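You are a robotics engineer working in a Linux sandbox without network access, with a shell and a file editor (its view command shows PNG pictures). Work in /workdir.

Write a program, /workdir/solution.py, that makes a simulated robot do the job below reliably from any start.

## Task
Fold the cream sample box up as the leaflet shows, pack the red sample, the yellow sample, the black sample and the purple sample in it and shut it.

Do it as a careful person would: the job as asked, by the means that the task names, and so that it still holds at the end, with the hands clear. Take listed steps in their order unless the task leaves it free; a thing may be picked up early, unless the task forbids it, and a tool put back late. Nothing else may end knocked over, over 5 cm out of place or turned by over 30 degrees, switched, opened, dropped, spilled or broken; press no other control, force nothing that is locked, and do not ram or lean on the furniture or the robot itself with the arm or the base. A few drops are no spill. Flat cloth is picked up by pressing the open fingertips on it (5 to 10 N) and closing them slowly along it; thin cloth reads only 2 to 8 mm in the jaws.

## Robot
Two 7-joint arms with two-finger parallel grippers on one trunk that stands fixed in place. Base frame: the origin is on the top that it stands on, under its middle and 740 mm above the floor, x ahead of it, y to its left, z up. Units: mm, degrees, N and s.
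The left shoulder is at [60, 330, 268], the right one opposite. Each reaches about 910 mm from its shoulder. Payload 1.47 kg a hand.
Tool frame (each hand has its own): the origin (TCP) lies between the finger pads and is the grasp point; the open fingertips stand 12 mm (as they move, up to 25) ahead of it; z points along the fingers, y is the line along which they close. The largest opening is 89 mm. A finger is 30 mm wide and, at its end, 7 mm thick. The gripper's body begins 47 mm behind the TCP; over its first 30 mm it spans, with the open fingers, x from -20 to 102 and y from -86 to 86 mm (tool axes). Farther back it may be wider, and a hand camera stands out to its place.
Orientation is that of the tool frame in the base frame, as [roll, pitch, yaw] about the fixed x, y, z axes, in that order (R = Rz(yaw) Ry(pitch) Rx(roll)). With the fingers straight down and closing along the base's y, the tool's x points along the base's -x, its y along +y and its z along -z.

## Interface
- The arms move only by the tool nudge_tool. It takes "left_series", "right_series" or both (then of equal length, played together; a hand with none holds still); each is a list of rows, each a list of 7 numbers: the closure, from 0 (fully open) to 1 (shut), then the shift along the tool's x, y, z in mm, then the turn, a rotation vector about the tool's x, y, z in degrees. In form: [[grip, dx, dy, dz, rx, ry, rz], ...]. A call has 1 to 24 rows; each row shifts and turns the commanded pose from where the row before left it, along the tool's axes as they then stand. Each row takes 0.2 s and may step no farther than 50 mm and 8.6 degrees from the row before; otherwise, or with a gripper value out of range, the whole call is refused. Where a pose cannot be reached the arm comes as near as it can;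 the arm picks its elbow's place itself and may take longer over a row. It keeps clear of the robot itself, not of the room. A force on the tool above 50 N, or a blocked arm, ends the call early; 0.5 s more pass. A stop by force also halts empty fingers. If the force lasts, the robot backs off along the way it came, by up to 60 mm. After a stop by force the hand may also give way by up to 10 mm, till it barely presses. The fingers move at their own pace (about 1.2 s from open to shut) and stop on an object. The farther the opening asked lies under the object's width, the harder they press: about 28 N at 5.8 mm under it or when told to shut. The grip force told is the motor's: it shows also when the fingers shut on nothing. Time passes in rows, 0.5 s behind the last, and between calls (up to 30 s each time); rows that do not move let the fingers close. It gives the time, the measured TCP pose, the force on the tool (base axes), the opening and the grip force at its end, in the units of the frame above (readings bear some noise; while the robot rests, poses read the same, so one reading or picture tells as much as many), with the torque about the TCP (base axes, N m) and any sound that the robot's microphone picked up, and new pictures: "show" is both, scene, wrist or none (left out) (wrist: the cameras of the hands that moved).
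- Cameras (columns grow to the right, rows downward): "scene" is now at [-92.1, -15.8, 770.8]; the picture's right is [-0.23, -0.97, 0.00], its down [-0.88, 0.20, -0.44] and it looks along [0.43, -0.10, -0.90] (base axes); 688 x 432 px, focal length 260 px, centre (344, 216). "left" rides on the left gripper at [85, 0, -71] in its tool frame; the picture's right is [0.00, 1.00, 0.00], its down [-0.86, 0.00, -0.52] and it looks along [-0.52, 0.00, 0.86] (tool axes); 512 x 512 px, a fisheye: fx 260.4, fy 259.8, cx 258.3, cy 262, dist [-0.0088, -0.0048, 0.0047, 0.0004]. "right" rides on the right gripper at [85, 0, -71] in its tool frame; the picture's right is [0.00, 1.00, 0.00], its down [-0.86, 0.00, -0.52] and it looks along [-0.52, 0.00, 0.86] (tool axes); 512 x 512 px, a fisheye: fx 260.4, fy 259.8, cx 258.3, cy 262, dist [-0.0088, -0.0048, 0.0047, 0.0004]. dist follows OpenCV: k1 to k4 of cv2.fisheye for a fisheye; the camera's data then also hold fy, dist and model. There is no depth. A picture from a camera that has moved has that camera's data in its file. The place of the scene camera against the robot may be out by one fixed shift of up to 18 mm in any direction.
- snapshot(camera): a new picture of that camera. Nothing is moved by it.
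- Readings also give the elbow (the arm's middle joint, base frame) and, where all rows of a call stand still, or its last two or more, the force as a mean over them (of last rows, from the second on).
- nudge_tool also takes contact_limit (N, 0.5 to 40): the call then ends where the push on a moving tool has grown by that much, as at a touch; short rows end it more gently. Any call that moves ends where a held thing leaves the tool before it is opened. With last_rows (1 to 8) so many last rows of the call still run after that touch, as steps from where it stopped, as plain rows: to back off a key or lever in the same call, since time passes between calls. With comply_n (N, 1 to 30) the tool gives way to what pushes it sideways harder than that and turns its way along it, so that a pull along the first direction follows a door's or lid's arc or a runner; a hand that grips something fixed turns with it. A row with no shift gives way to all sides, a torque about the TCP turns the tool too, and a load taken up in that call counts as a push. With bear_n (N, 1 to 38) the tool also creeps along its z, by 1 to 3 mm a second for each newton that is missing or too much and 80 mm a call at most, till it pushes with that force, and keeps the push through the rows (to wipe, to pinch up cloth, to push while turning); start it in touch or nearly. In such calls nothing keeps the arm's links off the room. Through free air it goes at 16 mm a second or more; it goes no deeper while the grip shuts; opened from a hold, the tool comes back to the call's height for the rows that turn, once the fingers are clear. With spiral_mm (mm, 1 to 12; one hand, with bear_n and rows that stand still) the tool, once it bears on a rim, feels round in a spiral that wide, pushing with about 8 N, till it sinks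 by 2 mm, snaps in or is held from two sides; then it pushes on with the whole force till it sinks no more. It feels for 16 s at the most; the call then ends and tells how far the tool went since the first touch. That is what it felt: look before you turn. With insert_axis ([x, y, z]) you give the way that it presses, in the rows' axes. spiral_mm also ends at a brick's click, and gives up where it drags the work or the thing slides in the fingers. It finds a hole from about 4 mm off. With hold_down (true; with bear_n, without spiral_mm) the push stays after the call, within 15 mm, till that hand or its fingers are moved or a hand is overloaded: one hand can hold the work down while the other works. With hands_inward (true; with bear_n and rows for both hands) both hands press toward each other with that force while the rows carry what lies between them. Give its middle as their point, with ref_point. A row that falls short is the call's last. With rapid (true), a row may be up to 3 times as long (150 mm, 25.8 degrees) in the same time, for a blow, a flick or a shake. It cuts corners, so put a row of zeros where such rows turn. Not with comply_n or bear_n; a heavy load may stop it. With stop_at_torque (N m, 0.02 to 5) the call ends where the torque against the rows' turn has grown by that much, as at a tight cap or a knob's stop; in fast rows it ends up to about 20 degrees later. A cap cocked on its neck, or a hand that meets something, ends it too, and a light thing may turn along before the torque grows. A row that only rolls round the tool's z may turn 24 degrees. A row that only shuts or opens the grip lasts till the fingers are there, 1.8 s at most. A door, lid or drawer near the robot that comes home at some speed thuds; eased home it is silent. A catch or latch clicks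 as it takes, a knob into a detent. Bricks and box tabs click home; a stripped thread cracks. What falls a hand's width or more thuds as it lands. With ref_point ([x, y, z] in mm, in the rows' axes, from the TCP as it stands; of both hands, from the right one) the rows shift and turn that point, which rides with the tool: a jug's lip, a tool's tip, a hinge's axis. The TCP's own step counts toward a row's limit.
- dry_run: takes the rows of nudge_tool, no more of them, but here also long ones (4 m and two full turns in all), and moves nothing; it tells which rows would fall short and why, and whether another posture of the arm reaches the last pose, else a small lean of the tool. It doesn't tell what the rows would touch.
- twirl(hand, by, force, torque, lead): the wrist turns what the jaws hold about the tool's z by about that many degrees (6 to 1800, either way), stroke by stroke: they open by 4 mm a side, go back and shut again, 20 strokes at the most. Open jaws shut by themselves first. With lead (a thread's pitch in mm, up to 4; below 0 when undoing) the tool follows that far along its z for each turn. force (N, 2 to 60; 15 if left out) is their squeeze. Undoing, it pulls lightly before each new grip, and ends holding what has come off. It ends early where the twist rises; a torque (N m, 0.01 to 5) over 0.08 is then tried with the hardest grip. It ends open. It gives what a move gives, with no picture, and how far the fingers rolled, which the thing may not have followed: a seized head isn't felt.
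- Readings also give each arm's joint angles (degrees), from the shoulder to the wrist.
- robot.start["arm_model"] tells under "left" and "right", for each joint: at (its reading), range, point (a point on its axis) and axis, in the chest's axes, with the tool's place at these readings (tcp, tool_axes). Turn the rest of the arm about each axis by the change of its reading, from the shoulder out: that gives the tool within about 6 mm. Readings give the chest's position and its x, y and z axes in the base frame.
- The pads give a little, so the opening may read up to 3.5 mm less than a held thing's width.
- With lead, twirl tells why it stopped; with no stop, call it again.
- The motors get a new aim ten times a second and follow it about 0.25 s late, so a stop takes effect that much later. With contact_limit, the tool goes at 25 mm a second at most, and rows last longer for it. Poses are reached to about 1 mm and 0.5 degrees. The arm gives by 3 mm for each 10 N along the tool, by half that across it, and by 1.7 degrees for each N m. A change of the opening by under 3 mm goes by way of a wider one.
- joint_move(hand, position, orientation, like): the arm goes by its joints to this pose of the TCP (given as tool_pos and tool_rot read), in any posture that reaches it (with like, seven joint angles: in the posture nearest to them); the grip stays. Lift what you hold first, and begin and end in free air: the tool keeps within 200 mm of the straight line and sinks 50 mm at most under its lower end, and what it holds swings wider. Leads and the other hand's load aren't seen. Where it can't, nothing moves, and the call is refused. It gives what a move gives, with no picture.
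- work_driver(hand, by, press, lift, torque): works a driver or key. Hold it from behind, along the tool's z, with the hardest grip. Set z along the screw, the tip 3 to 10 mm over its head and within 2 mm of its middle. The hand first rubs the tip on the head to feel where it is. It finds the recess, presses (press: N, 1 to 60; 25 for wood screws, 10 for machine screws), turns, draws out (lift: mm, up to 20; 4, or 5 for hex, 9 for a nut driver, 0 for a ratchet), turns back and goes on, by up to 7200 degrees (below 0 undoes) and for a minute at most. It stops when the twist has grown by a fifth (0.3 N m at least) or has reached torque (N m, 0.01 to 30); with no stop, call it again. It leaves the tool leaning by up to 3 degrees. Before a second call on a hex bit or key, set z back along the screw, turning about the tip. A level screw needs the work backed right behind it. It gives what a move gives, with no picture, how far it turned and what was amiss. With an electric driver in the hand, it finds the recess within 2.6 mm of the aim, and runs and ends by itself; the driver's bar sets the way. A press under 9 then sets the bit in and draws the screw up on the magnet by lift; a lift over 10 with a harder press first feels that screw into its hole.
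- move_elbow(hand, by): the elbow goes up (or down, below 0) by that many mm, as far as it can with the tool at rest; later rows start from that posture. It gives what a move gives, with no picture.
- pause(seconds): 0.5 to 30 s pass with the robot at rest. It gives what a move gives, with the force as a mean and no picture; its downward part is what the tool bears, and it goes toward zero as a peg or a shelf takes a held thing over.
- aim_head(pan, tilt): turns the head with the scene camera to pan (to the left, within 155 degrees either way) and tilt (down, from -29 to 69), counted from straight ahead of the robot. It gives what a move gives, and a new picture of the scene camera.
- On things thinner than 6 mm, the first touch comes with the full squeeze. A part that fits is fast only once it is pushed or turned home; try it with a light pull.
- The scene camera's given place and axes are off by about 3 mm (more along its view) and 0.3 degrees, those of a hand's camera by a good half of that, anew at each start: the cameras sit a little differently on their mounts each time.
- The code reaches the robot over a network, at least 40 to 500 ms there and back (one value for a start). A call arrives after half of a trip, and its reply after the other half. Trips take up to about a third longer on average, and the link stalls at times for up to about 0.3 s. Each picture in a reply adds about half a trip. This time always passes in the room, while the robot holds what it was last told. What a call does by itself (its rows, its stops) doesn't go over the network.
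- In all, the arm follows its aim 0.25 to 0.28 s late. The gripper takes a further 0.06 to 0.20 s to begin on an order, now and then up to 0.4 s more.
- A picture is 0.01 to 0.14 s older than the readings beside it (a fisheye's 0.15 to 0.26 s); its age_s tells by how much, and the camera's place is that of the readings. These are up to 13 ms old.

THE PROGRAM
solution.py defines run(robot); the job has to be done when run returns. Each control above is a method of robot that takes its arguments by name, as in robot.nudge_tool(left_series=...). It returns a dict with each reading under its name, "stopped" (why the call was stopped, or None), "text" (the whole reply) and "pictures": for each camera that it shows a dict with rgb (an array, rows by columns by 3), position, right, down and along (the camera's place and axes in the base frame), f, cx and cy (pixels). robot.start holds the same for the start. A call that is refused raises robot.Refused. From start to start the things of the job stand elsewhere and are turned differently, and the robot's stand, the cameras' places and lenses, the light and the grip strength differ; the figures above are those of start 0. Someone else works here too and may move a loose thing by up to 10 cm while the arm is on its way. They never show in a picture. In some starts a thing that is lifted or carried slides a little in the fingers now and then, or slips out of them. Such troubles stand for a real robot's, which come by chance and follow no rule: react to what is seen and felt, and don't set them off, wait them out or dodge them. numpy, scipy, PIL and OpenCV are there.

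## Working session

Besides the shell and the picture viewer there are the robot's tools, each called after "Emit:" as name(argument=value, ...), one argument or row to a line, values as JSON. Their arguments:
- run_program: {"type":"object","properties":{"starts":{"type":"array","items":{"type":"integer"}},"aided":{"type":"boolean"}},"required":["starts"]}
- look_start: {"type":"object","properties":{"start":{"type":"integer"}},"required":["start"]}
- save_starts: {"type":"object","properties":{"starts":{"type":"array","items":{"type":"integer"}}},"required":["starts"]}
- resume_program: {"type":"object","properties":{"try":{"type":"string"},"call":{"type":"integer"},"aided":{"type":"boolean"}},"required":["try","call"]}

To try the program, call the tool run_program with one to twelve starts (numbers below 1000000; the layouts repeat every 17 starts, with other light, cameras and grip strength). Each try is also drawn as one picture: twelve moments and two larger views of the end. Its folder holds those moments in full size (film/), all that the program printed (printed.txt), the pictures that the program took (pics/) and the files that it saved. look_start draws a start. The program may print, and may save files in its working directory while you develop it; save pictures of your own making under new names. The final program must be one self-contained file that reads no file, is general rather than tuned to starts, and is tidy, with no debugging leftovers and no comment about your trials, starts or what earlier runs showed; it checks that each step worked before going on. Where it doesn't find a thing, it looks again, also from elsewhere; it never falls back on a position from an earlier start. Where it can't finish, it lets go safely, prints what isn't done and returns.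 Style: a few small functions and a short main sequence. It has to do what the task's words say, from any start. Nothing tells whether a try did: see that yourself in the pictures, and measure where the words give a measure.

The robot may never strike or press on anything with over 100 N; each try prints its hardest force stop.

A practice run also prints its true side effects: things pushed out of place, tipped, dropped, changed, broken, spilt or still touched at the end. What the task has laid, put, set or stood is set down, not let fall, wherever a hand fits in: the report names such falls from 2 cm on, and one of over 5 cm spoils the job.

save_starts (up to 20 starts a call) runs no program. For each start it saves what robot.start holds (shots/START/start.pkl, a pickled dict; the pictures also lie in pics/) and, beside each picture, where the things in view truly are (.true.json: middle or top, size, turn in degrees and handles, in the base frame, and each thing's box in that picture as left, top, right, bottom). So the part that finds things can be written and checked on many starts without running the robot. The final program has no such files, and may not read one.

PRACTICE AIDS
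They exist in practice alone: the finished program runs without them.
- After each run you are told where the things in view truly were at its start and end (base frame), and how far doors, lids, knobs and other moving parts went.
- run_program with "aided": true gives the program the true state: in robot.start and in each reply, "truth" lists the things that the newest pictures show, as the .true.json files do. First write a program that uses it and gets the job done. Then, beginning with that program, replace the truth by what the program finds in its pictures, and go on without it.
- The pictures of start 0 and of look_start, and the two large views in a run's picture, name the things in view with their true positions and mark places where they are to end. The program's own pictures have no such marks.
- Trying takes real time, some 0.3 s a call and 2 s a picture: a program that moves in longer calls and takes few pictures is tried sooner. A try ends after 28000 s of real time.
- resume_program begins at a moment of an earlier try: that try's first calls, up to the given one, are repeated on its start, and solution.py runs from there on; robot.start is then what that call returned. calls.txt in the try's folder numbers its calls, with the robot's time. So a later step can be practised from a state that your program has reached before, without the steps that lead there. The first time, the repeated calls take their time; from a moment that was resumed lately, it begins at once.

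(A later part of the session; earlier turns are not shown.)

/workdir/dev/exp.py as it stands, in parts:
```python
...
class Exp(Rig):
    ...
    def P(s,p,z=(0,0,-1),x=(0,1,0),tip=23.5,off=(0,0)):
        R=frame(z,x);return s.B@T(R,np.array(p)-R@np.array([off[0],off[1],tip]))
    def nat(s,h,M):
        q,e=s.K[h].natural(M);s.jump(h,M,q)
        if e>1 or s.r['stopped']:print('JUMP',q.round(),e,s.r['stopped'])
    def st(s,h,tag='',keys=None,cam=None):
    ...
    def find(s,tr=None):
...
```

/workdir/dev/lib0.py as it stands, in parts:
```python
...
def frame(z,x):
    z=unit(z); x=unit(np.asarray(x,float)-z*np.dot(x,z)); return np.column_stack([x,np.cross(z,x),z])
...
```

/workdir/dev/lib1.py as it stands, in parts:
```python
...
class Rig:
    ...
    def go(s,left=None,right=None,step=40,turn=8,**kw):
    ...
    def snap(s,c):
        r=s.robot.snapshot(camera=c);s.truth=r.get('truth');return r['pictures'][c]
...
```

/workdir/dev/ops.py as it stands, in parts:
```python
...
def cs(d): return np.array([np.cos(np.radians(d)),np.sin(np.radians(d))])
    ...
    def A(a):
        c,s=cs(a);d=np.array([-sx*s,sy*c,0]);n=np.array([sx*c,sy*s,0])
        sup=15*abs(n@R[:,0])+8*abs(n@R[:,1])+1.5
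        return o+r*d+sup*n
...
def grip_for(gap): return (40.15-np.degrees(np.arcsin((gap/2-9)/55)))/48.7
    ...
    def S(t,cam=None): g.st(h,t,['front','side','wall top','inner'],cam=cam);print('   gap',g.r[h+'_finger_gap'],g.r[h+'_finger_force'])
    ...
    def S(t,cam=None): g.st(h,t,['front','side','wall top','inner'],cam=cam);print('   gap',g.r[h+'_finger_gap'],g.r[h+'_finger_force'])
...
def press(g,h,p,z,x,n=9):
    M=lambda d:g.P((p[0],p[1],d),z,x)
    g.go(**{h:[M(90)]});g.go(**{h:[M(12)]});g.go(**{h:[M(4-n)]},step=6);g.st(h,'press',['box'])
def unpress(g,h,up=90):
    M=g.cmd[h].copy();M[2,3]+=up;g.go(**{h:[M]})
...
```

Emit:
resume_program(
  try="063_start7",
  call=392,
  aided=true,
)

```text
start 7: the program ran to its end; ended at 745 s after 20 calls; force stops 0; side effects: sample box is still touched; picture: runs/064_start7/film.png
truly, at the start (base frame, mm): cream sample box middle [163.0, 130.0, 2.0], turned -98.0 degrees; red sample middle [189.0, -238.0, 18.0], turned -11.0 degrees; cream sample box inside top [165.0, 130.0, 3.0], turned -98.0 degrees; yellow sample middle [264.0, -252.0, 18.0], turned -11.0 degrees; black sample middle [203.0, -163.0, 18.0], turned -11.0 degrees; purple sample middle [278.0, -177.0, 18.0], turned -11.0 degrees; blue work t-shirt middle [592.0, -533.0, 48.0], its own corners (two of the hem, then the upper outer ends) [[498.0, -541.0, 8.0], [602.0, -513.0, 6.0], [512.0, -662.0, 16.0], [523.0, -473.0, 5.0]], the middle of its top edge [703.0, -565.0, 8.0], 12% lying open; cream sample box lid flap middle [413.0, 94.0, 2.0], turned to 0.0 degrees (shut 90.0, open 0.0); cream sample box right lid wing middle [324.0, 8.0, 2.0], turned to 0.0 degrees (shut 90.0, open 0.0); cream sample box lid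 middle [335.0, 106.0, 2.0], turned to -0.0 degrees (shut 90.0, open 0.0); white laundry tub middle [600.0, -555.0, 45.0], turned -90.0 degrees; cream sample box left lid wing middle [351.0, 203.0, 2.0], turned to 0.0 degrees (shut 90.0, open 0.0); cream sample box right back ear middle [236.0, 10.0, 2.0], turned to 0.0 degrees (shut 90.0, open 0.0); cream sample box back wall middle [252.0, 118.0, 2.0], turned to -0.0 degrees (shut 90.0, open 0.0); cream sample box left back ear middle [266.0, 225.0, 2.0], turned to 0.0 degrees (shut 90.0, open 0.0); folded blue work t-shirt middle [189.0, -564.0, 29.0], turned -89.0 degrees
truly, at the end (base frame, mm): cream sample box middle [312.0, 63.0, 2.0], turned -97.0 degrees; red sample middle [189.0, -238.0, 18.0], turned -11.0 degrees; cream sample box inside top [313.0, 62.0, 3.0], turned -97.0 degrees; yellow sample middle [264.0, -252.0, 18.0], turned -11.0 degrees; black sample middle [203.0, -163.0, 18.0], turned -11.0 degrees; purple sample middle [278.0, -177.0, 18.0], turned -11.0 degrees; cream sample box lid flap middle [529.0, 37.0, 60.0], turned to 98.8 degrees (shut 90.0, open 0.0); cream sample box inner wall middle [252.0, 70.0, 25.0], turned to 95.2 degrees (shut 90.0, open 0.0); cream sample box wall top middle [249.0, 70.0, 47.0], turned to 83.8 degrees (shut 90.0, open 0.0); cream sample box front wall middle [245.0, 70.0, 24.0], turned to 89.4 degrees (shut 90.0, open 0.0); cream sample box left back ear middle [381.0, 116.0, 24.0], turned to 91.1 degrees (shut 90.0, open 0.0); cream sample box right back ear middle [366.0, -6.0, 24.0], turned to 92.3 degrees (shut 90.0, open 0.0); cream sample box back wall middle [400.0, 52.0, 2.0], turned to 0.1 degrees (shut 90.0, open 0.0); cream sample box left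 side middle [322.0, 149.0, 24.0], turned to 88.8 degrees (shut 90.0, open 0.0); cream sample box right side middle [301.0, -24.0, 24.0], turned to 88.9 degrees (shut 90.0, open 0.0); cream sample box lid middle [480.0, 43.0, 23.0], turned to 20.0 degrees (shut 90.0, open 0.0)
truly, parts that move: cream sample box lid flap turns from 90 (shut) to 0 (open) degrees: 0 at the start, 0 to 168.4 on the way, 98.8 at the end; cream sample box right lid wing turns from 90 (shut) to 0 (open) degrees: 0 at the start, 0 to 85.8 on the way, 85.8 at the end; cream sample box lid turns from 90 (shut) to 0 (open) degrees: -0 at the start, -0.1 to 57.8 on the way, 20 at the end; cream sample box left lid wing turns from 90 (shut) to 0 (open) degrees: 0 at the start, 0 to 154.1 on the way, 91.1 at the end; cream sample box right back ear turns from 90 (shut) to 0 (open) degrees: 0 at the start, 0 to 92.4 on the way, 92.3 at the end; cream sample box back wall turns from 90 (shut) to 0 (open) degrees: -0 at the start, -0.1 to 15.7 on the way, 0.1 at the end; cream sample box left back ear turns from 90 (shut) to 0 (open) degrees: 0 at the start, 0 to 91.2 on the way, 91.1 at the end; cream sample box right side turns from 90 (shut) to 0 (open) degrees: 88.9 at the start, 88.9 to 88.9 on the way, 88.9 at the end
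seek r [  0.4 250.4   0.9] e [0.4 2.7 1.9] F [-1.2  5.7  2.2] bw=0.1 lbe=91.1 l=-0.1 lf=99.0 rbe=92.3 
a4 r [  0.8 250.2   9.1] e [0.8 2.7 0.2] F [-0.2  5.1  0.3] bw=1.6 lbe=91.1 l=1.6 lf=99.0 rbe=92.3 
a10 r [  0.9 248.6  21.6] e [0.8 2.8 0.1] F [-0.1  5.4  0.6] bw=3.9 lbe=91.1 l=4.3 lf=99.0 rbe=92.3 
a20 r [  1.  244.3  42.4] e [0.9 3.9 0.5] F [0.8 5.6 0. ] bw=7.7 lbe=91.1 l=9.0 lf=99.0 rbe=92.3 
a35 r [  1.5 230.9  72.5] e [1.5 5.  2.6] F [0.8 6.9 1.8] bw=9.2 lbe=91.1 l=22.2 lf=99.0 rbe=92.3 
a50 r [  1.  207.3  94.4] e [1.  2.8 1.2] F [0.9 6.  4.4] bw=0.3 lbe=91.1 l=48.7 lf=99.0 rbe=92.3 
back r [ -0.2 253.   20.7] e [0. 0. 0.] F [ 0.1 -0.2  0. ] bw=0.1 lbe=91.1 l=16.3 lf=98.9 rbe=92.3 
0/25 r [ -0.2 242.   37.5] e [-0.2  2.4  2.5] F [-0.   3.9  2.5] bw=0.1 lbe=91.1 l=19.7 lf=98.9 rbe=92.3 
10/40 r [  0.3 222.7  71. ] e [0.3 0.7 0.6] F [0.3 3.  1.1] bw=1.8 lbe=91.1 l=36.9 lf=98.9 rbe=92.3 
25/55 r [  0.3 194.4 103.1] e [0. 0. 0.] F [-0.5  0.3 -0.7] bw=11.2 lbe=91.1 l=45.2 lf=98.9 rbe=92.3 
40/70 r [ -0.4 161.1 131. ] e [0. 0. 0.] F [-0.7  1.1  0.1] bw=15.7 lbe=91.1 l=57.8 lf=98.9 rbe=92.3 
55/85 r [  0.3 119.8 143.7] e [0. 0. 0.] F [-0.5  0.5  0. ] bw=0.1 lbe=91.1 l=23.5 lf=98.8 rbe=92.3 
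70/100 r [ -0.5  80.5 148.7] e [0. 0. 0.] F [ 0.2 -0.2 -1. ] bw=0.1 lbe=91.1 l=23.5 lf=98.8 rbe=92.3 
rest r [ -0.1 218.8  77.8] e [0. 0. 0.] F [-0.1 -0.1 -0.2] bw=0.1 lbe=91.1 l=20.0 lf=98.8 rbe=92.3
```

```bash
cd /workdir/dev
cat > t1.py <<'E'
def run(robot):
    g=Exp(robot);g.snap('scene');g.find(g.truth);P=g.P;X=(1,0,0);Y=(0,1,0);h='right'
    g.grip['right']=1;g.grip['left']=1;k=['lid','back']
    unpress(g,'left');press(g,'left',(-45,25),(0.2,0,-1),(-1,0,0),7);g.find()
    def W(be,ph,d=0,a=70,s=22,psi=35):
        p=np.array([66.5,1.5])+45.1*cs(be)+a*cs(ph)+s*cs(ph+90);ax=cs(ph+90-psi);p=p+d*ax
        return P((82.5,p[0],p[1]),(0,-ax[0],-ax[1]),(0,*cs(ph-psi)),23.5)
    G=grip_for(30)
    g.nat(h,W(0,0,80));g.go(right=[(W(0,0,40),G),W(0,0,0)],step=20);g.go(right=[(None,1)]);g.st(h,'pinch',k);print(g.r['right_finger_gap'])
    for a in(0.25,0.5,0.75,1):
        g.go(right=[W(92*b,72*b) for b in np.linspace(a-0.25,a,4)[1:]],step=12);g.st(h,f'{a}',k)
    g.r=g.robot.pause(seconds=4);g.st(h,'max',k)
    g.go(right=[W(80,66),W(65,55),W(52,44)],step=12);g.st(h,'ret',k)
    g.go(right=[(None,G)]);g.go(right=[W(52,44,60)],step=20);g.st(h,'rest',k,cam='scene')
    g.go(right=[(P((100,200,220),(0,0,-1),Y),1)]);unpress(g,'left');g.A('end')
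E
./mk
```

```text
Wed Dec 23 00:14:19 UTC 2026
```

Emit:
resume_program(
  try="063_start7",
  call=392,
  aided=true,
)

```text
start 7: the program ran to its end; ended at 746 s after 20 calls; force stops 0; side effects: none; picture: runs/065_start7/film.png
truly, at the start (base frame, mm): cream sample box middle [163.0, 130.0, 2.0], turned -98.0 degrees; red sample middle [189.0, -238.0, 18.0], turned -11.0 degrees; cream sample box inside top [165.0, 130.0, 3.0], turned -98.0 degrees; yellow sample middle [264.0, -252.0, 18.0], turned -11.0 degrees; black sample middle [203.0, -163.0, 18.0], turned -11.0 degrees; purple sample middle [278.0, -177.0, 18.0], turned -11.0 degrees; blue work t-shirt middle [592.0, -533.0, 48.0], its own corners (two of the hem, then the upper outer ends) [[498.0, -541.0, 8.0], [602.0, -513.0, 6.0], [512.0, -662.0, 16.0], [523.0, -473.0, 5.0]], the middle of its top edge [703.0, -565.0, 8.0], 12% lying open; cream sample box lid flap middle [413.0, 94.0, 2.0], turned to 0.0 degrees (shut 90.0, open 0.0); cream sample box right lid wing middle [324.0, 8.0, 2.0], turned to 0.0 degrees (shut 90.0, open 0.0); cream sample box lid middle [335.0, 106.0, 2.0], turned to -0.0 degrees (shut 90.0, open 0.0); white laundry tub middle [600.0, -555.0, 45.0], turned -90.0 degrees; cream sample box left lid wing middle [351.0, 203.0, 2.0], turned to 0.0 degrees (shut 90.0, open 0.0); cream sample box right back ear middle [236.0, 10.0, 2.0], turned to 0.0 degrees (shut 90.0, open 0.0); cream sample box back wall middle [252.0, 118.0, 2.0], turned to -0.0 degrees (shut 90.0, open 0.0); cream sample box left back ear middle [266.0, 225.0, 2.0], turned to 0.0 degrees (shut 90.0, open 0.0); folded blue work t-shirt middle [189.0, -564.0, 29.0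], turned -89.0 degrees
truly, at the end (base frame, mm): cream sample box middle [312.0, 65.0, 2.0], turned -99.0 degrees; red sample middle [189.0, -238.0, 18.0], turned -11.0 degrees; cream sample box inside top [313.0, 65.0, 3.0], turned -99.0 degrees; yellow sample middle [264.0, -252.0, 18.0], turned -11.0 degrees; black sample middle [203.0, -163.0, 18.0], turned -11.0 degrees; purple sample middle [278.0, -177.0, 18.0], turned -11.0 degrees; cream sample box left back ear middle [384.0, 116.0, 24.0], turned to 91.1 degrees (shut 90.0, open 0.0); cream sample box left side middle [326.0, 151.0, 24.0], turned to 88.8 degrees (shut 90.0, open 0.0); cream sample box wall top middle [249.0, 76.0, 47.0], turned to 83.8 degrees (shut 90.0, open 0.0); cream sample box left front ear middle [259.0, 133.0, 25.0], turned to 89.6 degrees (shut 90.0, open 0.0); cream sample box back wall middle [398.0, 51.0, 11.0], turned to 24.1 degrees (shut 90.0, open 0.0); cream sample box inner wall middle [253.0, 75.0, 25.0], turned to 95.2 degrees (shut 90.0, open 0.0); cream sample box front wall middle [246.0, 76.0, 24.0], turned to 89.4 degrees (shut 90.0, open 0.0); cream sample box right back ear middle [363.0, -6.0, 24.0], turned to 92.3 degrees (shut 90.0, open 0.0); cream sample box left lid wing middle [483.0, 122.0, 61.0], turned to 83.3 degrees (shut 90.0, open 0.0); cream sample box right side middle [297.0, -21.0, 24.0], turned to 88.9 degrees (shut 90.0, open 0.0)
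truly, parts that move: cream sample box lid flap turns from 90 (shut) to 0 (open) degrees: 0 at the start, 0 to 98.9 on the way, 98.9 at the end; cream sample box right lid wing turns from 90 (shut) to 0 (open) degrees: 0 at the start, 0 to 89.8 on the way, 85.9 at the end; cream sample box lid turns from 90 (shut) to 0 (open) degrees: -0 at the start, -2.7 to 10.4 on the way, -0.2 at the end; cream sample box left lid wing turns from 90 (shut) to 0 (open) degrees: 0 at the start, 0 to 83.3 on the way, 83.3 at the end; cream sample box right back ear turns from 90 (shut) to 0 (open) degrees: 0 at the start, 0 to 92.3 on the way, 92.3 at the end; cream sample box back wall turns from 90 (shut) to 0 (open) degrees: -0 at the start, -0 to 60.9 on the way, 24.1 at the end; cream sample box left back ear turns from 90 (shut) to 0 (open) degrees: 0 at the start, 0 to 91.1 on the way, 91.1 at the end; cream sample box inner wall turns from 90 (shut) to 0 (open) degrees: 95.2 at the start, 95.2 to 95.2 on the way, 95.2 at the end
press l [-44.4  25.5   5.8] e [0.8 0.6 8.9] F [-2.  -9.3 27.2] b=([312.0, 63.0, 2.0], -97.0, 0) 
pinch r [ 82.6 181.1  23.2] e [0. 0. 0.] F [-0.4 -1.   0.4] bw=0.2 lbe=91.1 l=-0.1 lf=98.9 rlw=89.8 
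2.8
0.25 r [ 82.8 168.6  60.2] e [ 0.4  0.8 -1.4] F [-0.8  0.2 -4. ] bw=20.0 lbe=91.1 l=-0.7 lf=98.9 rlw=89.4 
0.5 r [ 82.4 142.8  92.7] e [-0.1  1.3 -0.2] F [-0.9  1.6 -4.2] bw=40.6 lbe=91.1 l=-1.6 lf=98.9 rlw=89.0 
0.75 r [ 83.  107.8 113.8] e [0.5 1.7 0.6] F [-1.3  2.2 -4.5] bw=60.7 lbe=91.1 l=-2.7 lf=98.9 rlw=88.7 
1 r [ 86.6  70.  121. ] e [3.8 4.6 1.2] F [ 7.1  5.7 -0.6] bw=60.9 lbe=91.1 l=10.3 lf=98.9 rlw=82.7 
max r [ 86.6  69.6 121.3] e [3.8 4.2 1.5] F [ 6.7  4.2 -0.2] bw=60.8 lbe=91.1 l=10.4 lf=98.9 rlw=82.4 
ret r [ 84.7 131.5 102.7] e [2.1 2.1 1.2] F [ 4.5  1.5 -0.7] bw=43.0 lbe=91.1 l=0.8 lf=98.9 rlw=86.8 
rest r [ 80.8 118.7 160.2] e [0. 0. 0.] F [-0.8  0.5  0. ] bw=24.3 lbe=91.1 rbe=92.3 rlw=85.9 
end ([312.0, 65.0, 2.0], -99.0, 0) bw=24 fw=89 iw=95 lbe=91 lfe=90 llw=83 ls=89 rbe=92 rs=89 wt=84
```

```bash
cd /workdir; grep -v "hardest\|stops so far\|joints allow" runs/065_start7/log.txt | sed -n '14,48p' | cut -c1-220; ls runs/065_start7/film
```

```text
#6 joint_move {'hand': 'right', 'position': [541.9297729552411, -46.35710110595524, 108.28223658391065], 'orientation': [180.0, 35.000000000000014, -6.57707224067397], 'like': [np.float64(22.957814471536274), np.float64(
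    l [343.5, 108.6, 28.9] [-180.0, 10.8, 83.4] F[-7.7, 3.0, 26.5] g0.0 q[45.1, 2.9, -7.7, 154.7, 30.4, 19.2, 92.4]
    r [542.3, -46.4, 108.7] [179.8, 34.8, -6.7] F[0.0, 0.1, -0.2] g0.0 q[22.5, 52.7, 0.9, 58.9, 15.9, 99.1, 28.1]
#7 nudge_tool {'right_series': 4} t=722.0 STOP=None
    l [343.7, 108.4, 29.0] [179.9, 10.8, 83.4] F[-7.7, 2.4, 25.7] g0.0 q[45.1, 3.0, -7.7, 154.7, 30.5, 19.2, 92.3]
    r [496.1, -40.7, 43.8] [179.9, 34.7, -6.7] F[0.1, 0.3, -0.1] g26.8 q[24.7, 47.4, 1.3, 79.3, 16.9, 83.9, 26.0]
#8 nudge_tool {'right_series': 1} t=723.6 STOP=None
    l [344.0, 108.3, 29.0] [179.9, 10.8, 83.4] F[-7.1, 2.8, 25.4] g0.0 q[45.1, 3.0, -7.6, 154.7, 30.6, 19.1, 92.2]
    r [495.7, -41.1, 42.5] [179.9, 34.7, -6.7] F[-0.9, 0.5, 0.4] g2.8 q[24.7, 47.4, 1.3, 79.5, 16.9, 83.7, 26.0]
#9 nudge_tool {'right_series': 6} t=725.7 STOP=None
    l [344.8, 107.9, 29.1] [179.7, 10.9, 83.3] F[-4.8, -0.3, 23.1] g0.0 q[45.0, 3.0, -7.6, 154.6, 30.9, 19.0, 91.8]
    r [476.8, -39.3, 82.7] [-179.7, 17.0, -6.5] F[0.3, 0.8, -4.0] g3.3 q[31.3, 27.3, -0.7, 103.8, 12.0, 63.0, 30.4]
#10 nudge_tool {'right_series': 6} t=727.7 STOP=None
    l [345.3, 107.7, 29.3] [179.6, 11.0, 83.2] F[-6.2, 2.2, 24.0] g0.0 q[45.0, 3.1, -7.5, 154.6, 31.1, 18.9, 91.6]
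    r [444.0, -35.0, 116.2] [-179.9, -1.0, -6.3] F[1.7, 0.7, -4.2] g3.3 q[39.7, 10.7, -2.0, 123.7, -0.4, 44.8, 44.3]
#11 nudge_tool {'right_series': 6} t=729.7 STOP=None
    l [345.7, 106.9, 29.6] [179.5, 11.1, 83.1] F[-3.6, -1.1, 23.1] g0.0 q[45.0, 3.1, -7.4, 154.5, 31.3, 18.9, 91.4]
    r [401.9, -30.7, 136.0] [179.9, -19.1, -6.3] F[2.3, 1.0, -4.5] g3.3 q[45.6, -1.5, -0.1, 138.9, -27.8, 33.7, 73.9]
#12 nudge_tool {'right_series': 6} t=731.7 STOP=None
    l [344.6, 109.9, 30.3] [178.7, 11.1, 83.8] F[-6.5, 7.6, 27.2] g0.0 q[45.2, 2.4, -7.4, 155.6, 31.6, 17.5, 91.8]
    r [357.8, -29.0, 139.9] [-180.0, -36.3, -7.8] F[4.9, -7.7, -0.6] g3.3 q[47.3, -7.1, 8.8, 146.7, -57.4, 37.7, 110.1]
#13 pause {'seconds': 4} t=736.4 STOP=None
    l [345.3, 110.0, 30.1] [178.9, 11.0, 83.8] F[-6.6, 7.0, 27.1] g0.0 q[45.1, 2.5, -7.6, 155.5, 31.2, 17.8, 92.0]
    r [357.4, -28.9, 140.2] [180.0, -36.4, -7.8] F[3.4, -7.1, -0.2] g3.3 q[47.4, -7.2, 8.8, 146.7, -57.5, 37.8, 110.2]
#14 nudge_tool {'right_series': 8} t=738.8 STOP=None
    l [348.6, 108.6, 29.9] [179.2, 10.9, 83.5] F[1.0, 3.6, 23.1] g0.0 q[45.0, 3.1, -7.7, 154.5, 30.7, 18.5, 91.9]
    r [429.2, -35.5, 125.9] [-180.0, -9.1, -7.3] F[1.0, -4.6, -0.7] g3.3 q[41.7, 4.9, -1.0, 131.1, -10.8, 38.4, 56.2]
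#15 nudge_tool {'right_series': 1} t=740.6 STOP=None
    l [348.6, 108.9, 29.1] [179.1, 10.9, 83.3] F[2.2, 2.8, 20.2] g0.0 q[44.9, 3.3, -7.6, 154.5, 31.2, 18.4, 91.4]
    r [429.4, -35.3, 126.3] [-179.9, -9.2, -7.4] F[1.0, -0.1, -0.8] g26.8 q[41.7, 4.8, -1.0, 131.2, -10.9, 38.3, 56.4]
#16 nudge_tool {'right_series': 3} t=742.0 STOP=None
    l [348.6, 108.7, 29.1] [179.1, 11.0, 83.3] F[2.5, 2.4, 20.8] g0.0 q[44.9, 3.3, -7.6, 154.5, 31.3, 18.4, 91.3]
    r [417.2, -30.4, 183.4] [-179.8, -8.4, -5.9] F[0.6, 0.7, 0.0] g26.8 q[42.0, -1.6, 0.3, 128.1, -8.3, 48.0, 53.4]
#17 snapshot {'camera': 'scene'} t=None STOP=None
#18 nudge_tool {'right_series': 3} t=743.9 STOP=None
00_712s.png
01_712s.png
02_713s.png
03_713s.png
04_713s.png
05_713s.png
06_742s.png
07_742s.png
08_746s.png
09_746s.png
10_746s.png
11_746s.png
```

View /workdir/runs/065_start7/film.png

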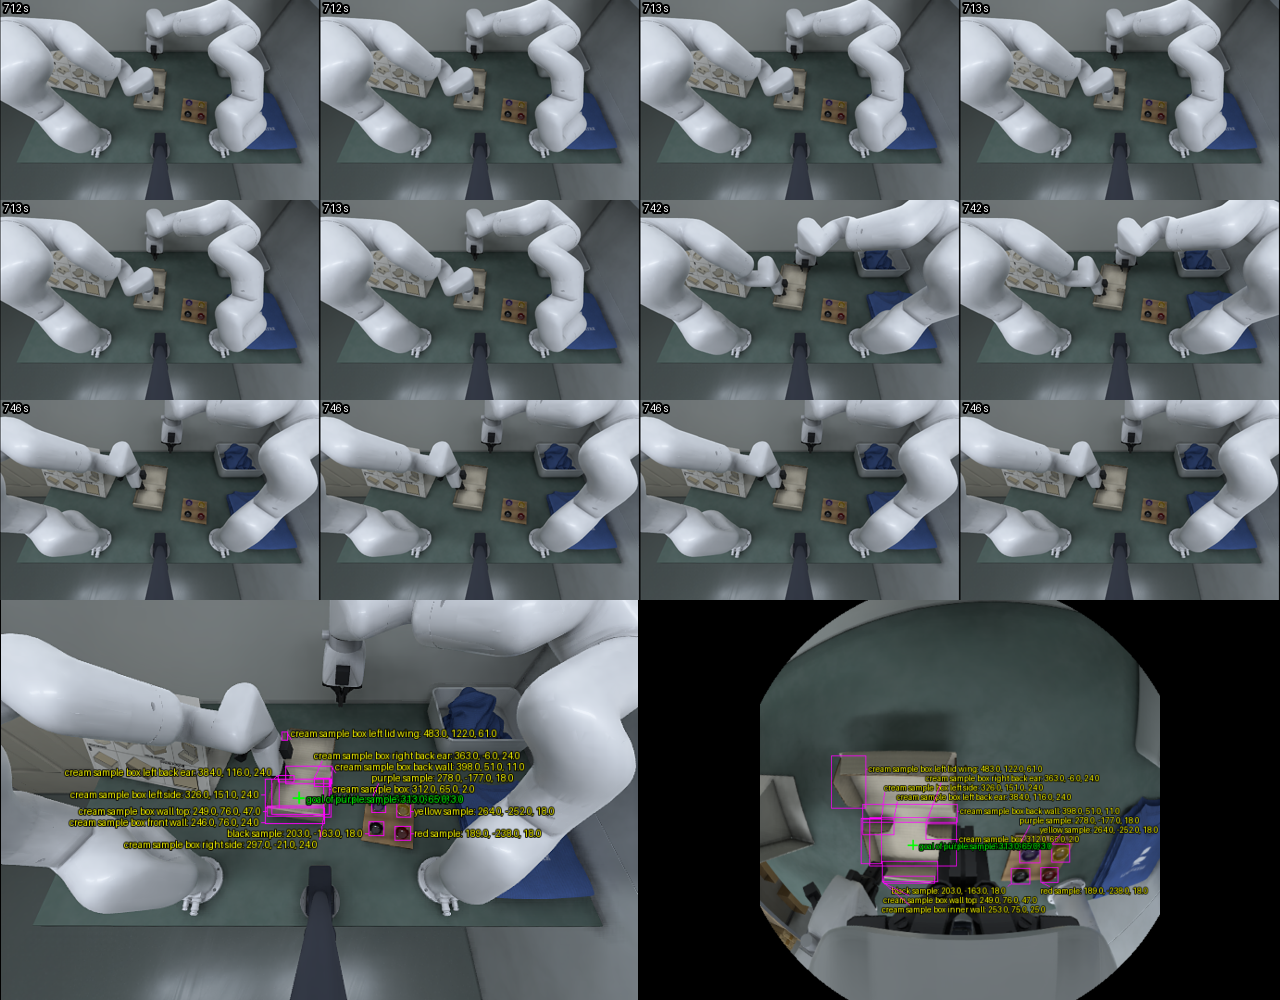

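```bash
cd /workdir/dev; cat > t1.py <<'E'
def run(robot):
    g=Exp(robot);g.snap('scene');g.find(g.truth);P=g.P;X=(1,0,0);Y=(0,1,0);h='right'
    g.grip['right']=1;g.grip['left']=1;k=['lid','back']
    unpress(g,'left');press(g,'left',(-30,-14),(0.25,0.05,-1),(-1,0,0),7);g.find()
    def W(be,d=0,a=70,s=21,psi=40):
        p=np.array([66.5,1.5])+(45.1+a-be/90)*cs(be)+s*cs(be+90);th=be*0.82;ax=cs(th+90-psi);p=p+d*ax
        return P((82.5,p[0],p[1]),(0,-ax[0],-ax[1]),(0,*cs(th-psi)),20)
    G=grip_for(30)
    g.nat(h,W(0,80));g.go(right=[(W(0,40),G),W(0,0)],step=20);g.go(right=[(None,1)]);g.st(h,'pinch',k);print(g.r['right_finger_gap'])
    b0=0
    for b in(23,46,60,75,85,93):
        g.go(right=[W(x) for x in np.linspace(b0,b,4)[1:]],step=12);g.st(h,f'{b}',k);print(g.r['right_moment'],g.r['left_force']);b0=b
    g.r=g.robot.pause(seconds=4);g.st(h,'max',k,cam='scene')
    g.go(right=[W(80),W(65),W(52)],step=12);g.st(h,'ret',k)
    g.go(right=[(None,G)]);g.go(right=[W(52,60)],step=20);g.st(h,'rest',k,cam='scene')
    g.go(right=[(P((100,200,220),(0,0,-1),Y),1)]);unpress(g,'left');g.A('end')
E
./mk
```

```text
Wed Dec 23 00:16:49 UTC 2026
```

Emit:
resume_program(
  try="063_start7",
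  call=392,
  aided=true,
)

```text
start 7: the program crashed; ended at 719 s after 5 calls; force stops 1, the hardest at 51 N; side effects: sample box is still touched; picture: runs/066_start7/film.png
truly, at the start (base frame, mm): cream sample box middle [163.0, 130.0, 2.0], turned -98.0 degrees; red sample middle [189.0, -238.0, 18.0], turned -11.0 degrees; cream sample box inside top [165.0, 130.0, 3.0], turned -98.0 degrees; yellow sample middle [264.0, -252.0, 18.0], turned -11.0 degrees; black sample middle [203.0, -163.0, 18.0], turned -11.0 degrees; purple sample middle [278.0, -177.0, 18.0], turned -11.0 degrees; blue work t-shirt middle [592.0, -533.0, 48.0], its own corners (two of the hem, then the upper outer ends) [[498.0, -541.0, 8.0], [602.0, -513.0, 6.0], [512.0, -662.0, 16.0], [523.0, -473.0, 5.0]], the middle of its top edge [703.0, -565.0, 8.0], 12% lying open; cream sample box lid flap middle [413.0, 94.0, 2.0], turned to 0.0 degrees (shut 90.0, open 0.0); cream sample box right lid wing middle [324.0, 8.0, 2.0], turned to 0.0 degrees (shut 90.0, open 0.0); cream sample box lid middle [335.0, 106.0, 2.0], turned to -0.0 degrees (shut 90.0, open 0.0); white laundry tub middle [600.0, -555.0, 45.0], turned -90.0 degrees; cream sample box left lid wing middle [351.0, 203.0, 2.0], turned to 0.0 degrees (shut 90.0, open 0.0); cream sample box right back ear middle [236.0, 10.0, 2.0], turned to 0.0 degrees (shut 90.0, open 0.0); cream sample box back wall middle [252.0, 118.0, 2.0], turned to -0.0 degrees (shut 90.0, open 0.0); cream sample box left back ear middle [266.0, 225.0, 2.0], turned to 0.0 degrees (shut 90.0, open 0.0); folded blue work t-shirt middle [189.0, -564.0, 29.0], turned -89.0 degrees
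truly, at the end (base frame, mm): cream sample box middle [312.0, 63.0, 2.0], turned -97.0 degrees; red sample middle [189.0, -238.0, 18.0], turned -11.0 degrees; cream sample box inside top [314.0, 63.0, 3.0], turned -97.0 degrees; yellow sample middle [264.0, -252.0, 18.0], turned -11.0 degrees; black sample middle [203.0, -163.0, 18.0], turned -11.0 degrees; purple sample middle [278.0, -177.0, 18.0], turned -11.0 degrees; cream sample box left side middle [322.0, 149.0, 24.0], turned to 88.8 degrees (shut 90.0, open 0.0); cream sample box left front ear middle [256.0, 128.0, 25.0], turned to 89.6 degrees (shut 90.0, open 0.0); cream sample box inner wall middle [253.0, 70.0, 25.0], turned to 95.2 degrees (shut 90.0, open 0.0); cream sample box wall top middle [249.0, 70.0, 47.0], turned to 83.9 degrees (shut 90.0, open 0.0); cream sample box front wall middle [246.0, 71.0, 24.0], turned to 89.4 degrees (shut 90.0, open 0.0); cream sample box left back ear middle [381.0, 117.0, 24.0], turned to 91.1 degrees (shut 90.0, open 0.0); cream sample box lid flap middle [542.0, 36.0, 19.0], turned to 98.9 degrees (shut 90.0, open 0.0); cream sample box back wall middle [401.0, 53.0, 2.0], turned to 0.0 degrees (shut 90.0, open 0.0); cream sample box right side middle [302.0, -23.0, 24.0], turned to 88.9 degrees (shut 90.0, open 0.0); cream sample box right back ear middle [367.0, -5.0, 24.0], turned to 92.3 degrees (shut 90.0, open 0.0)
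truly, parts that move: cream sample box lid flap turns from 90 (shut) to 0 (open) degrees: 0 at the start, 0 to 98.9 on the way, 98.9 at the end; cream sample box right lid wing turns from 90 (shut) to 0 (open) degrees: 0 at the start, 0 to 0 on the way, 0 at the end; cream sample box lid turns from 90 (shut) to 0 (open) degrees: -0 at the start, -0 to -0 on the way, -0 at the end; cream sample box left lid wing turns from 90 (shut) to 0 (open) degrees: 0 at the start, 0 to 0 on the way, 0 at the end; cream sample box right back ear turns from 90 (shut) to 0 (open) degrees: 0 at the start, 0 to 92.3 on the way, 92.3 at the end; cream sample box back wall turns from 90 (shut) to 0 (open) degrees: -0 at the start, -0 to 0.1 on the way, 0 at the end; cream sample box left back ear turns from 90 (shut) to 0 (open) degrees: 0 at the start, 0 to 91.1 on the way, 91.1 at the end; cream sample box inner wall turns from 90 (shut) to 0 (open) degrees: 95.2 at the start, 95.2 to 95.2 on the way, 95.2 at the end
Traceback (most recent call last):
  File "solution.py", line 390, in run
    unpress(g,'left');press(g,'left',(-30,-14),(0.25,0.05,-1),(-1,0,0),7);g.find()
                      ~~~~~^^^^^^^^^^^^^^^^^^^^^^^^^^^^^^^^^^^^^^^^^^^^^^
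  File "solution.py", line 375, in press
    g.go(**{h:[M(90)]});g.go(**{h:[M(12)]});g.go(**{h:[M(4-n)]},step=6);g.st(h,'press',['box'])
                                            ~~~~^^^^^^^^^^^^^^^^^^^^^^^
  File "solution.py", line 74, in go
    if s.r['stopped'] and 'passed its limit' in s.r['stopped']: raise RuntimeError(s.r['stopped'])
                                                                ^^^^^^^^^^^^^^^^^^^^^^^^^^^^^^^^^^
RuntimeError: stopped in row 3 (left hand): the force on the tool passed its limit at 51 N (the readings are from after the stop); the commanded pose is now the measured one
```

```bash
cd /workdir; cat runs/066_start7/log.txt | cut -c1-260
```

```text
#1 snapshot {'camera': 'scene'} t=None STOP=None
#2 nudge_tool {'left_series': 3} t=714.7 STOP=None
    l [318.2, 64.3, 109.3] [171.5, 0.0, 83.6] F[0.0, 0.7, 0.5] g0.0 q[39.9, -11.4, 8.1, 152.8, -7.5, 32.4, 137.7]
    r [571.1, 32.2, 113.9] [-179.6, 0.0, -6.3] F[0.2, 0.3, -0.3] g0.0 q[34.5, 36.5, 0.9, 84.9, -0.3, 58.4, 41.8]
    | left joints allow a turn about the tool's z of: [350.0, -40.0]
    | hardest press of base, trunk or arm so far: 58 N
    | stops so far: 3
#3 nudge_tool {'left_series': 2} t=715.9 STOP=None
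    l [302.1, 100.4, 113.3] [176.9, 13.9, 82.5] F[0.3, 0.2, -0.2] g0.0 q[46.1, -21.8, -6.9, 162.6, 15.3, 29.8, 109.7]
    r [571.1, 32.2, 114.1] [-179.6, -0.1, -6.3] F[0.5, 0.2, -0.3] g0.0 q[34.5, 36.5, 0.9, 84.9, -0.4, 58.4, 41.8]
    | left joints allow a turn about the tool's z of: [340.0, -100.0]
    | hardest press of base, trunk or arm so far: 58 N
    | stops so far: 3
#4 nudge_tool {'left_series': 2} t=717.4 STOP=None
    l [300.2, 100.3, 34.7] [177.2, 14.0, 83.0] F[0.5, 0.2, -0.4] g0.0 q[58.6, -3.7, -13.3, 162.9, 41.2, 12.7, 88.9]
    r [571.1, 32.2, 113.9] [-179.6, 0.0, -6.4] F[-0.2, 0.3, 0.7] g0.0 q[34.5, 36.5, 0.9, 84.9, -0.3, 58.4, 41.8]
    | left joints allow a turn about the tool's z of: [340.0, -80.0]
    | hardest press of base, trunk or arm so far: 58 N
    | stops so far: 3
#5 nudge_tool {'left_series': 3} t=719.1 STOP=stopped in row 3 (left hand): the force on the tool passed its limit at 51 N (the readings are from after the stop); the commanded pose is now the measured one
    l [302.1, 99.2, 29.9] [177.0, 14.0, 82.9] F[-0.8, 2.2, 5.9] g0.0 q[59.8, -2.0, -13.8, 162.1, 44.8, 12.0, 86.0]
    r [571.0, 32.3, 113.9] [-179.6, 0.0, -6.4] F[0.6, 0.2, 0.4] g0.0 q[34.5, 36.5, 0.9, 84.8, -0.4, 58.4, 41.8]
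    | left joints allow a turn about the tool's z of: [260.0, -90.0]
    | hardest press of base, trunk or arm so far: 58 N
    | stops so far: 4, the hardest at 51 N
    | stopped in row 3 (left hand): the force on the tool passed its limit at 51 N (the readings are from after the stop); the commanded pose is now the measured one
```

```bash
cd /workdir/dev; python3 - <<'E'
s=open('ops.py').read()
s=s.replace("g.go(**{h:[M(12)]});g.go(**{h:[M(4-n)]},step=6);g.st(h,'press',['box'])","z0=3+15*abs(frame(z,x)[2,0])+5*abs(frame(z,x)[2,1]);g.go(**{h:[M(z0+4)]});g.go(**{h:[M(z0-n)]},step=2);g.st(h,'press',['box'])")
open('ops.py','w').write(s)
E
sed -i "s/(-1,0,0),7);g.find()/(-1,0,0),8);g.find()/" t1.py; ./mk
```

```text
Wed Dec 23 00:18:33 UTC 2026
```

Emit:
resume_program(
  try="063_start7",
  call=392,
  aided=true,
)

```text
start 7: the program ran to its end; ended at 749 s after 23 calls; force stops 0; side effects: none; picture: runs/067_start7/film.png
truly, at the start (base frame, mm): cream sample box middle [163.0, 130.0, 2.0], turned -98.0 degrees; red sample middle [189.0, -238.0, 18.0], turned -11.0 degrees; cream sample box inside top [165.0, 130.0, 3.0], turned -98.0 degrees; yellow sample middle [264.0, -252.0, 18.0], turned -11.0 degrees; black sample middle [203.0, -163.0, 18.0], turned -11.0 degrees; purple sample middle [278.0, -177.0, 18.0], turned -11.0 degrees; blue work t-shirt middle [592.0, -533.0, 48.0], its own corners (two of the hem, then the upper outer ends) [[498.0, -541.0, 8.0], [602.0, -513.0, 6.0], [512.0, -662.0, 16.0], [523.0, -473.0, 5.0]], the middle of its top edge [703.0, -565.0, 8.0], 12% lying open; cream sample box lid flap middle [413.0, 94.0, 2.0], turned to 0.0 degrees (shut 90.0, open 0.0); cream sample box right lid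 wing middle [324.0, 8.0, 2.0], turned to 0.0 degrees (shut 90.0, open 0.0); cream sample box lid middle [335.0, 106.0, 2.0], turned to -0.0 degrees (shut 90.0, open 0.0); white laundry tub middle [600.0, -555.0, 45.0], turned -90.0 degrees; cream sample box left lid wing middle [351.0, 203.0, 2.0], turned to 0.0 degrees (shut 90.0, open 0.0); cream sample box right back ear middle [236.0, 10.0, 2.0], turned to 0.0 degrees (shut 90.0, open 0.0); cream sample box back wall middle [252.0, 118.0, 2.0], turned to -0.0 degrees (shut 90.0, open 0.0); cream sample box left back ear middle [266.0, 225.0, 2.0], turned to 0.0 degrees (shut 90.0, open 0.0); folded blue work t-shirt middle [189.0, -564.0, 29.0], turned -89.0 degrees
truly, at the end (base frame, mm): cream sample box middle [313.0, 63.0, 2.0], turned -97.0 degrees; red sample middle [189.0, -238.0, 18.0], turned -11.0 degrees; cream sample box inside top [315.0, 63.0, 3.0], turned -97.0 degrees; yellow sample middle [264.0, -252.0, 18.0], turned -11.0 degrees; black sample middle [203.0, -163.0, 18.0], turned -11.0 degrees; purple sample middle [278.0, -177.0, 18.0], turned -11.0 degrees; cream sample box wall top middle [250.0, 70.0, 47.0], turned to 83.8 degrees (shut 90.0, open 0.0); cream sample box left front ear middle [257.0, 128.0, 25.0], turned to 89.6 degrees (shut 90.0, open 0.0); cream sample box left side middle [324.0, 149.0, 24.0], turned to 88.8 degrees (shut 90.0, open 0.0); cream sample box inner wall middle [254.0, 70.0, 25.0], turned to 95.2 degrees (shut 90.0, open 0.0); cream sample box front wall middle [247.0, 71.0, 24.0], turned to 89.4 degrees (shut 90.0, open 0.0); cream sample box left back ear middle [383.0, 116.0, 24.0], turned to 91.1 degrees (shut 90.0, open 0.0); cream sample box back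 wall middle [395.0, 53.0, 17.0], turned to 44.6 degrees (shut 90.0, open 0.0); cream sample box lid flap middle [484.0, 42.0, 131.0], turned to 97.9 degrees (shut 90.0, open 0.0); cream sample box right side middle [303.0, -24.0, 24.0], turned to 88.9 degrees (shut 90.0, open 0.0); cream sample box right back ear middle [368.0, -6.0, 24.0], turned to 92.3 degrees (shut 90.0, open 0.0)
truly, parts that move: cream sample box lid flap turns from 90 (shut) to 0 (open) degrees: 0 at the start, 0 to 98.9 on the way, 97.9 at the end; cream sample box right lid wing turns from 90 (shut) to 0 (open) degrees: 0 at the start, 0 to 90.2 on the way, 85.9 at the end; cream sample box lid turns from 90 (shut) to 0 (open) degrees: -0 at the start, -2.6 to 10.3 on the way, 0.1 at the end; cream sample box left lid wing turns from 90 (shut) to 0 (open) degrees: 0 at the start, 0 to 0 on the way, 0 at the end; cream sample box right back ear turns from 90 (shut) to 0 (open) degrees: 0 at the start, 0 to 92.3 on the way, 92.3 at the end; cream sample box back wall turns from 90 (shut) to 0 (open) degrees: -0 at the start, -0 to 90.6 on the way, 44.6 at the end; cream sample box left back ear turns from 90 (shut) to 0 (open) degrees: 0 at the start, 0 to 91.1 on the way, 91.1 at the end; cream sample box inner wall turns from 90 (shut) to 0 (open) degrees: 95.2 at the start, 95.2 to 95.2 on the way, 95.2 at the end
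press l [-29.1 -13.7   6.5] e [1.1 0.3 7.6] F [ -5.8 -12.   38.7] b=([312.0, 64.0, 1.0], -97.0, 0) 
pinch r [ 83.1 179.4  19.4] e [ 0.6  0.8 -1.6] F [ 1.8  0.2 -1.6] bw=0.2 lbe=91.1 l=-0.1 lf=98.9 rlw=90.2 
3.4
23 r [ 83.1 164.3  61.1] e [ 0.7  1.4 -1.3] F [-0.4  2.6 -2.7] bw=22.6 lbe=91.1 l=0.1 lf=98.9 rlw=89.9 
[-0.06, -0.4, 0.05] [-9.6, 4.6, 35.9]
46 r [ 83.5 133.4  93.8] e [ 1.1  2.3 -1.2] F [ 1.7  3.6 -2. ] bw=45.1 lbe=91.1 l=0.5 lf=98.9 rlw=89.6 
[-0.08, -0.38, -0.04] [-7.3, 5.6, 34.2]
60 r [ 83.8 108.1 107. ] e [ 1.3  1.8 -0.6] F [1.3 4.9 0.6] bw=60.1 lbe=91.1 l=-0.5 lf=98.9 rlw=89.6 
[-0.02, -0.34, -0.06] [-8.6, 5.2, 34.0]
75 r [ 83.4  79.3 113.8] e [ 1.   2.1 -0.3] F [2.4 3.8 0.3] bw=75.7 lbe=91.1 l=-1.8 lf=98.9 rlw=89.8 
[-0.11, -0.34, -0.02] [-6.1, 5.3, 32.6]
85 r [ 83.8  60.  114.3] e [1.4 2.6 0.2] F [2.  3.3 2.5] bw=85.9 lbe=91.1 l=-2.6 lf=98.9 rlw=89.5 
[-0.13, -0.38, 0.0] [-6.7, 5.0, 33.6]
93 r [ 84.   44.9 112.1] e [1.5 3.1 0.5] F [0.6 6.3 0.2] bw=90.6 lbe=91.1 l=1.8 lf=98.7 rlw=89.7 
[-0.12, -0.39, -0.03] [-7.5, 4.4, 32.8]
max r [ 84.6  44.3 111.7] e [2.1 2.5 0.1] F [1.5 4.5 1.9] bw=90.6 lbe=91.1 l=1.8 lf=98.6 rlw=89.5 
ret r [ 84.1 119.2 100.1] e [ 1.6 -1.2 -1.1] F [ 1.9 -2.2 -0.5] bw=47.1 lbe=91.1 l=10.3 lf=97.9 rlw=89.6 
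rest r [ 82.2 118.4 161.1] e [0. 0. 0.] F [-1.  -0.5 -0.9] bw=44.7 lbe=91.1 lf=97.9 rlw=85.9 
end ([313.0, 63.0, 2.0], -97.0, 0) bw=45 fw=89 iw=95 lbe=91 lfe=90 ls=89 lf=98 rbe=92 rs=89 wt=84
```

```bash
cd /workdir/dev
cp t1.py t_backwall.py; cat > t1.py <<'E'
def run(robot):
    g=Exp(robot);g.snap('scene');g.find(g.truth);P=g.P;X=(1,0,0);Y=(0,1,0);h='right'
    g.grip['right']=1;g.grip['left']=1;k=['lid','back']
    Z=(0,0.2,-1);S=lambda y,z:P((-45,y,z),Z,(0,-1,0),23.5,(-15,0))
    g.nat('left',S(-75,110));g.go(left=[S(-72,25)],step=25);g.go(left=[S(-68,25)],step=4);g.st('left','stop')
    def C(be,ph,r,t=0,x=30):
        p=np.array([66.5,1.5])+45.1*cs(be)+r*cs(ph)+1.5*cs(ph-90)
        return P((x,p[0],p[1]),(0,-np.sin(np.radians(t)),-np.cos(np.radians(t))),Y,24,(-15,0))
    def K(be,ph,m=18):
        M=C(be,ph,124);M[2,3]-=m;return M
    M=K(40,38);M2=M.copy();M2[2,3]+=80
    g.nat(h,M2);g.go(right=[M])
    for be,ph in((50,55),(60,70),(68,85)):
        g.go(right=[K(be,ph)],step=12);g.st(h,f'{be}/{ph}',k)
    g.go(right=[C(70,92,60,5)],step=15);g.st(h,'slide',k)
    for be,ph in((80,110),(88,125),(92,140),(93,150),(93,160),(93,170),(93,177)):
        g.go(right=[C(be,ph,60,5)],step=8);g.st(h,f'{be}/{ph}',k,cam='scene');print(g.r['left_force'])
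E
./mk
```

```text
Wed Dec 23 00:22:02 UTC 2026
```

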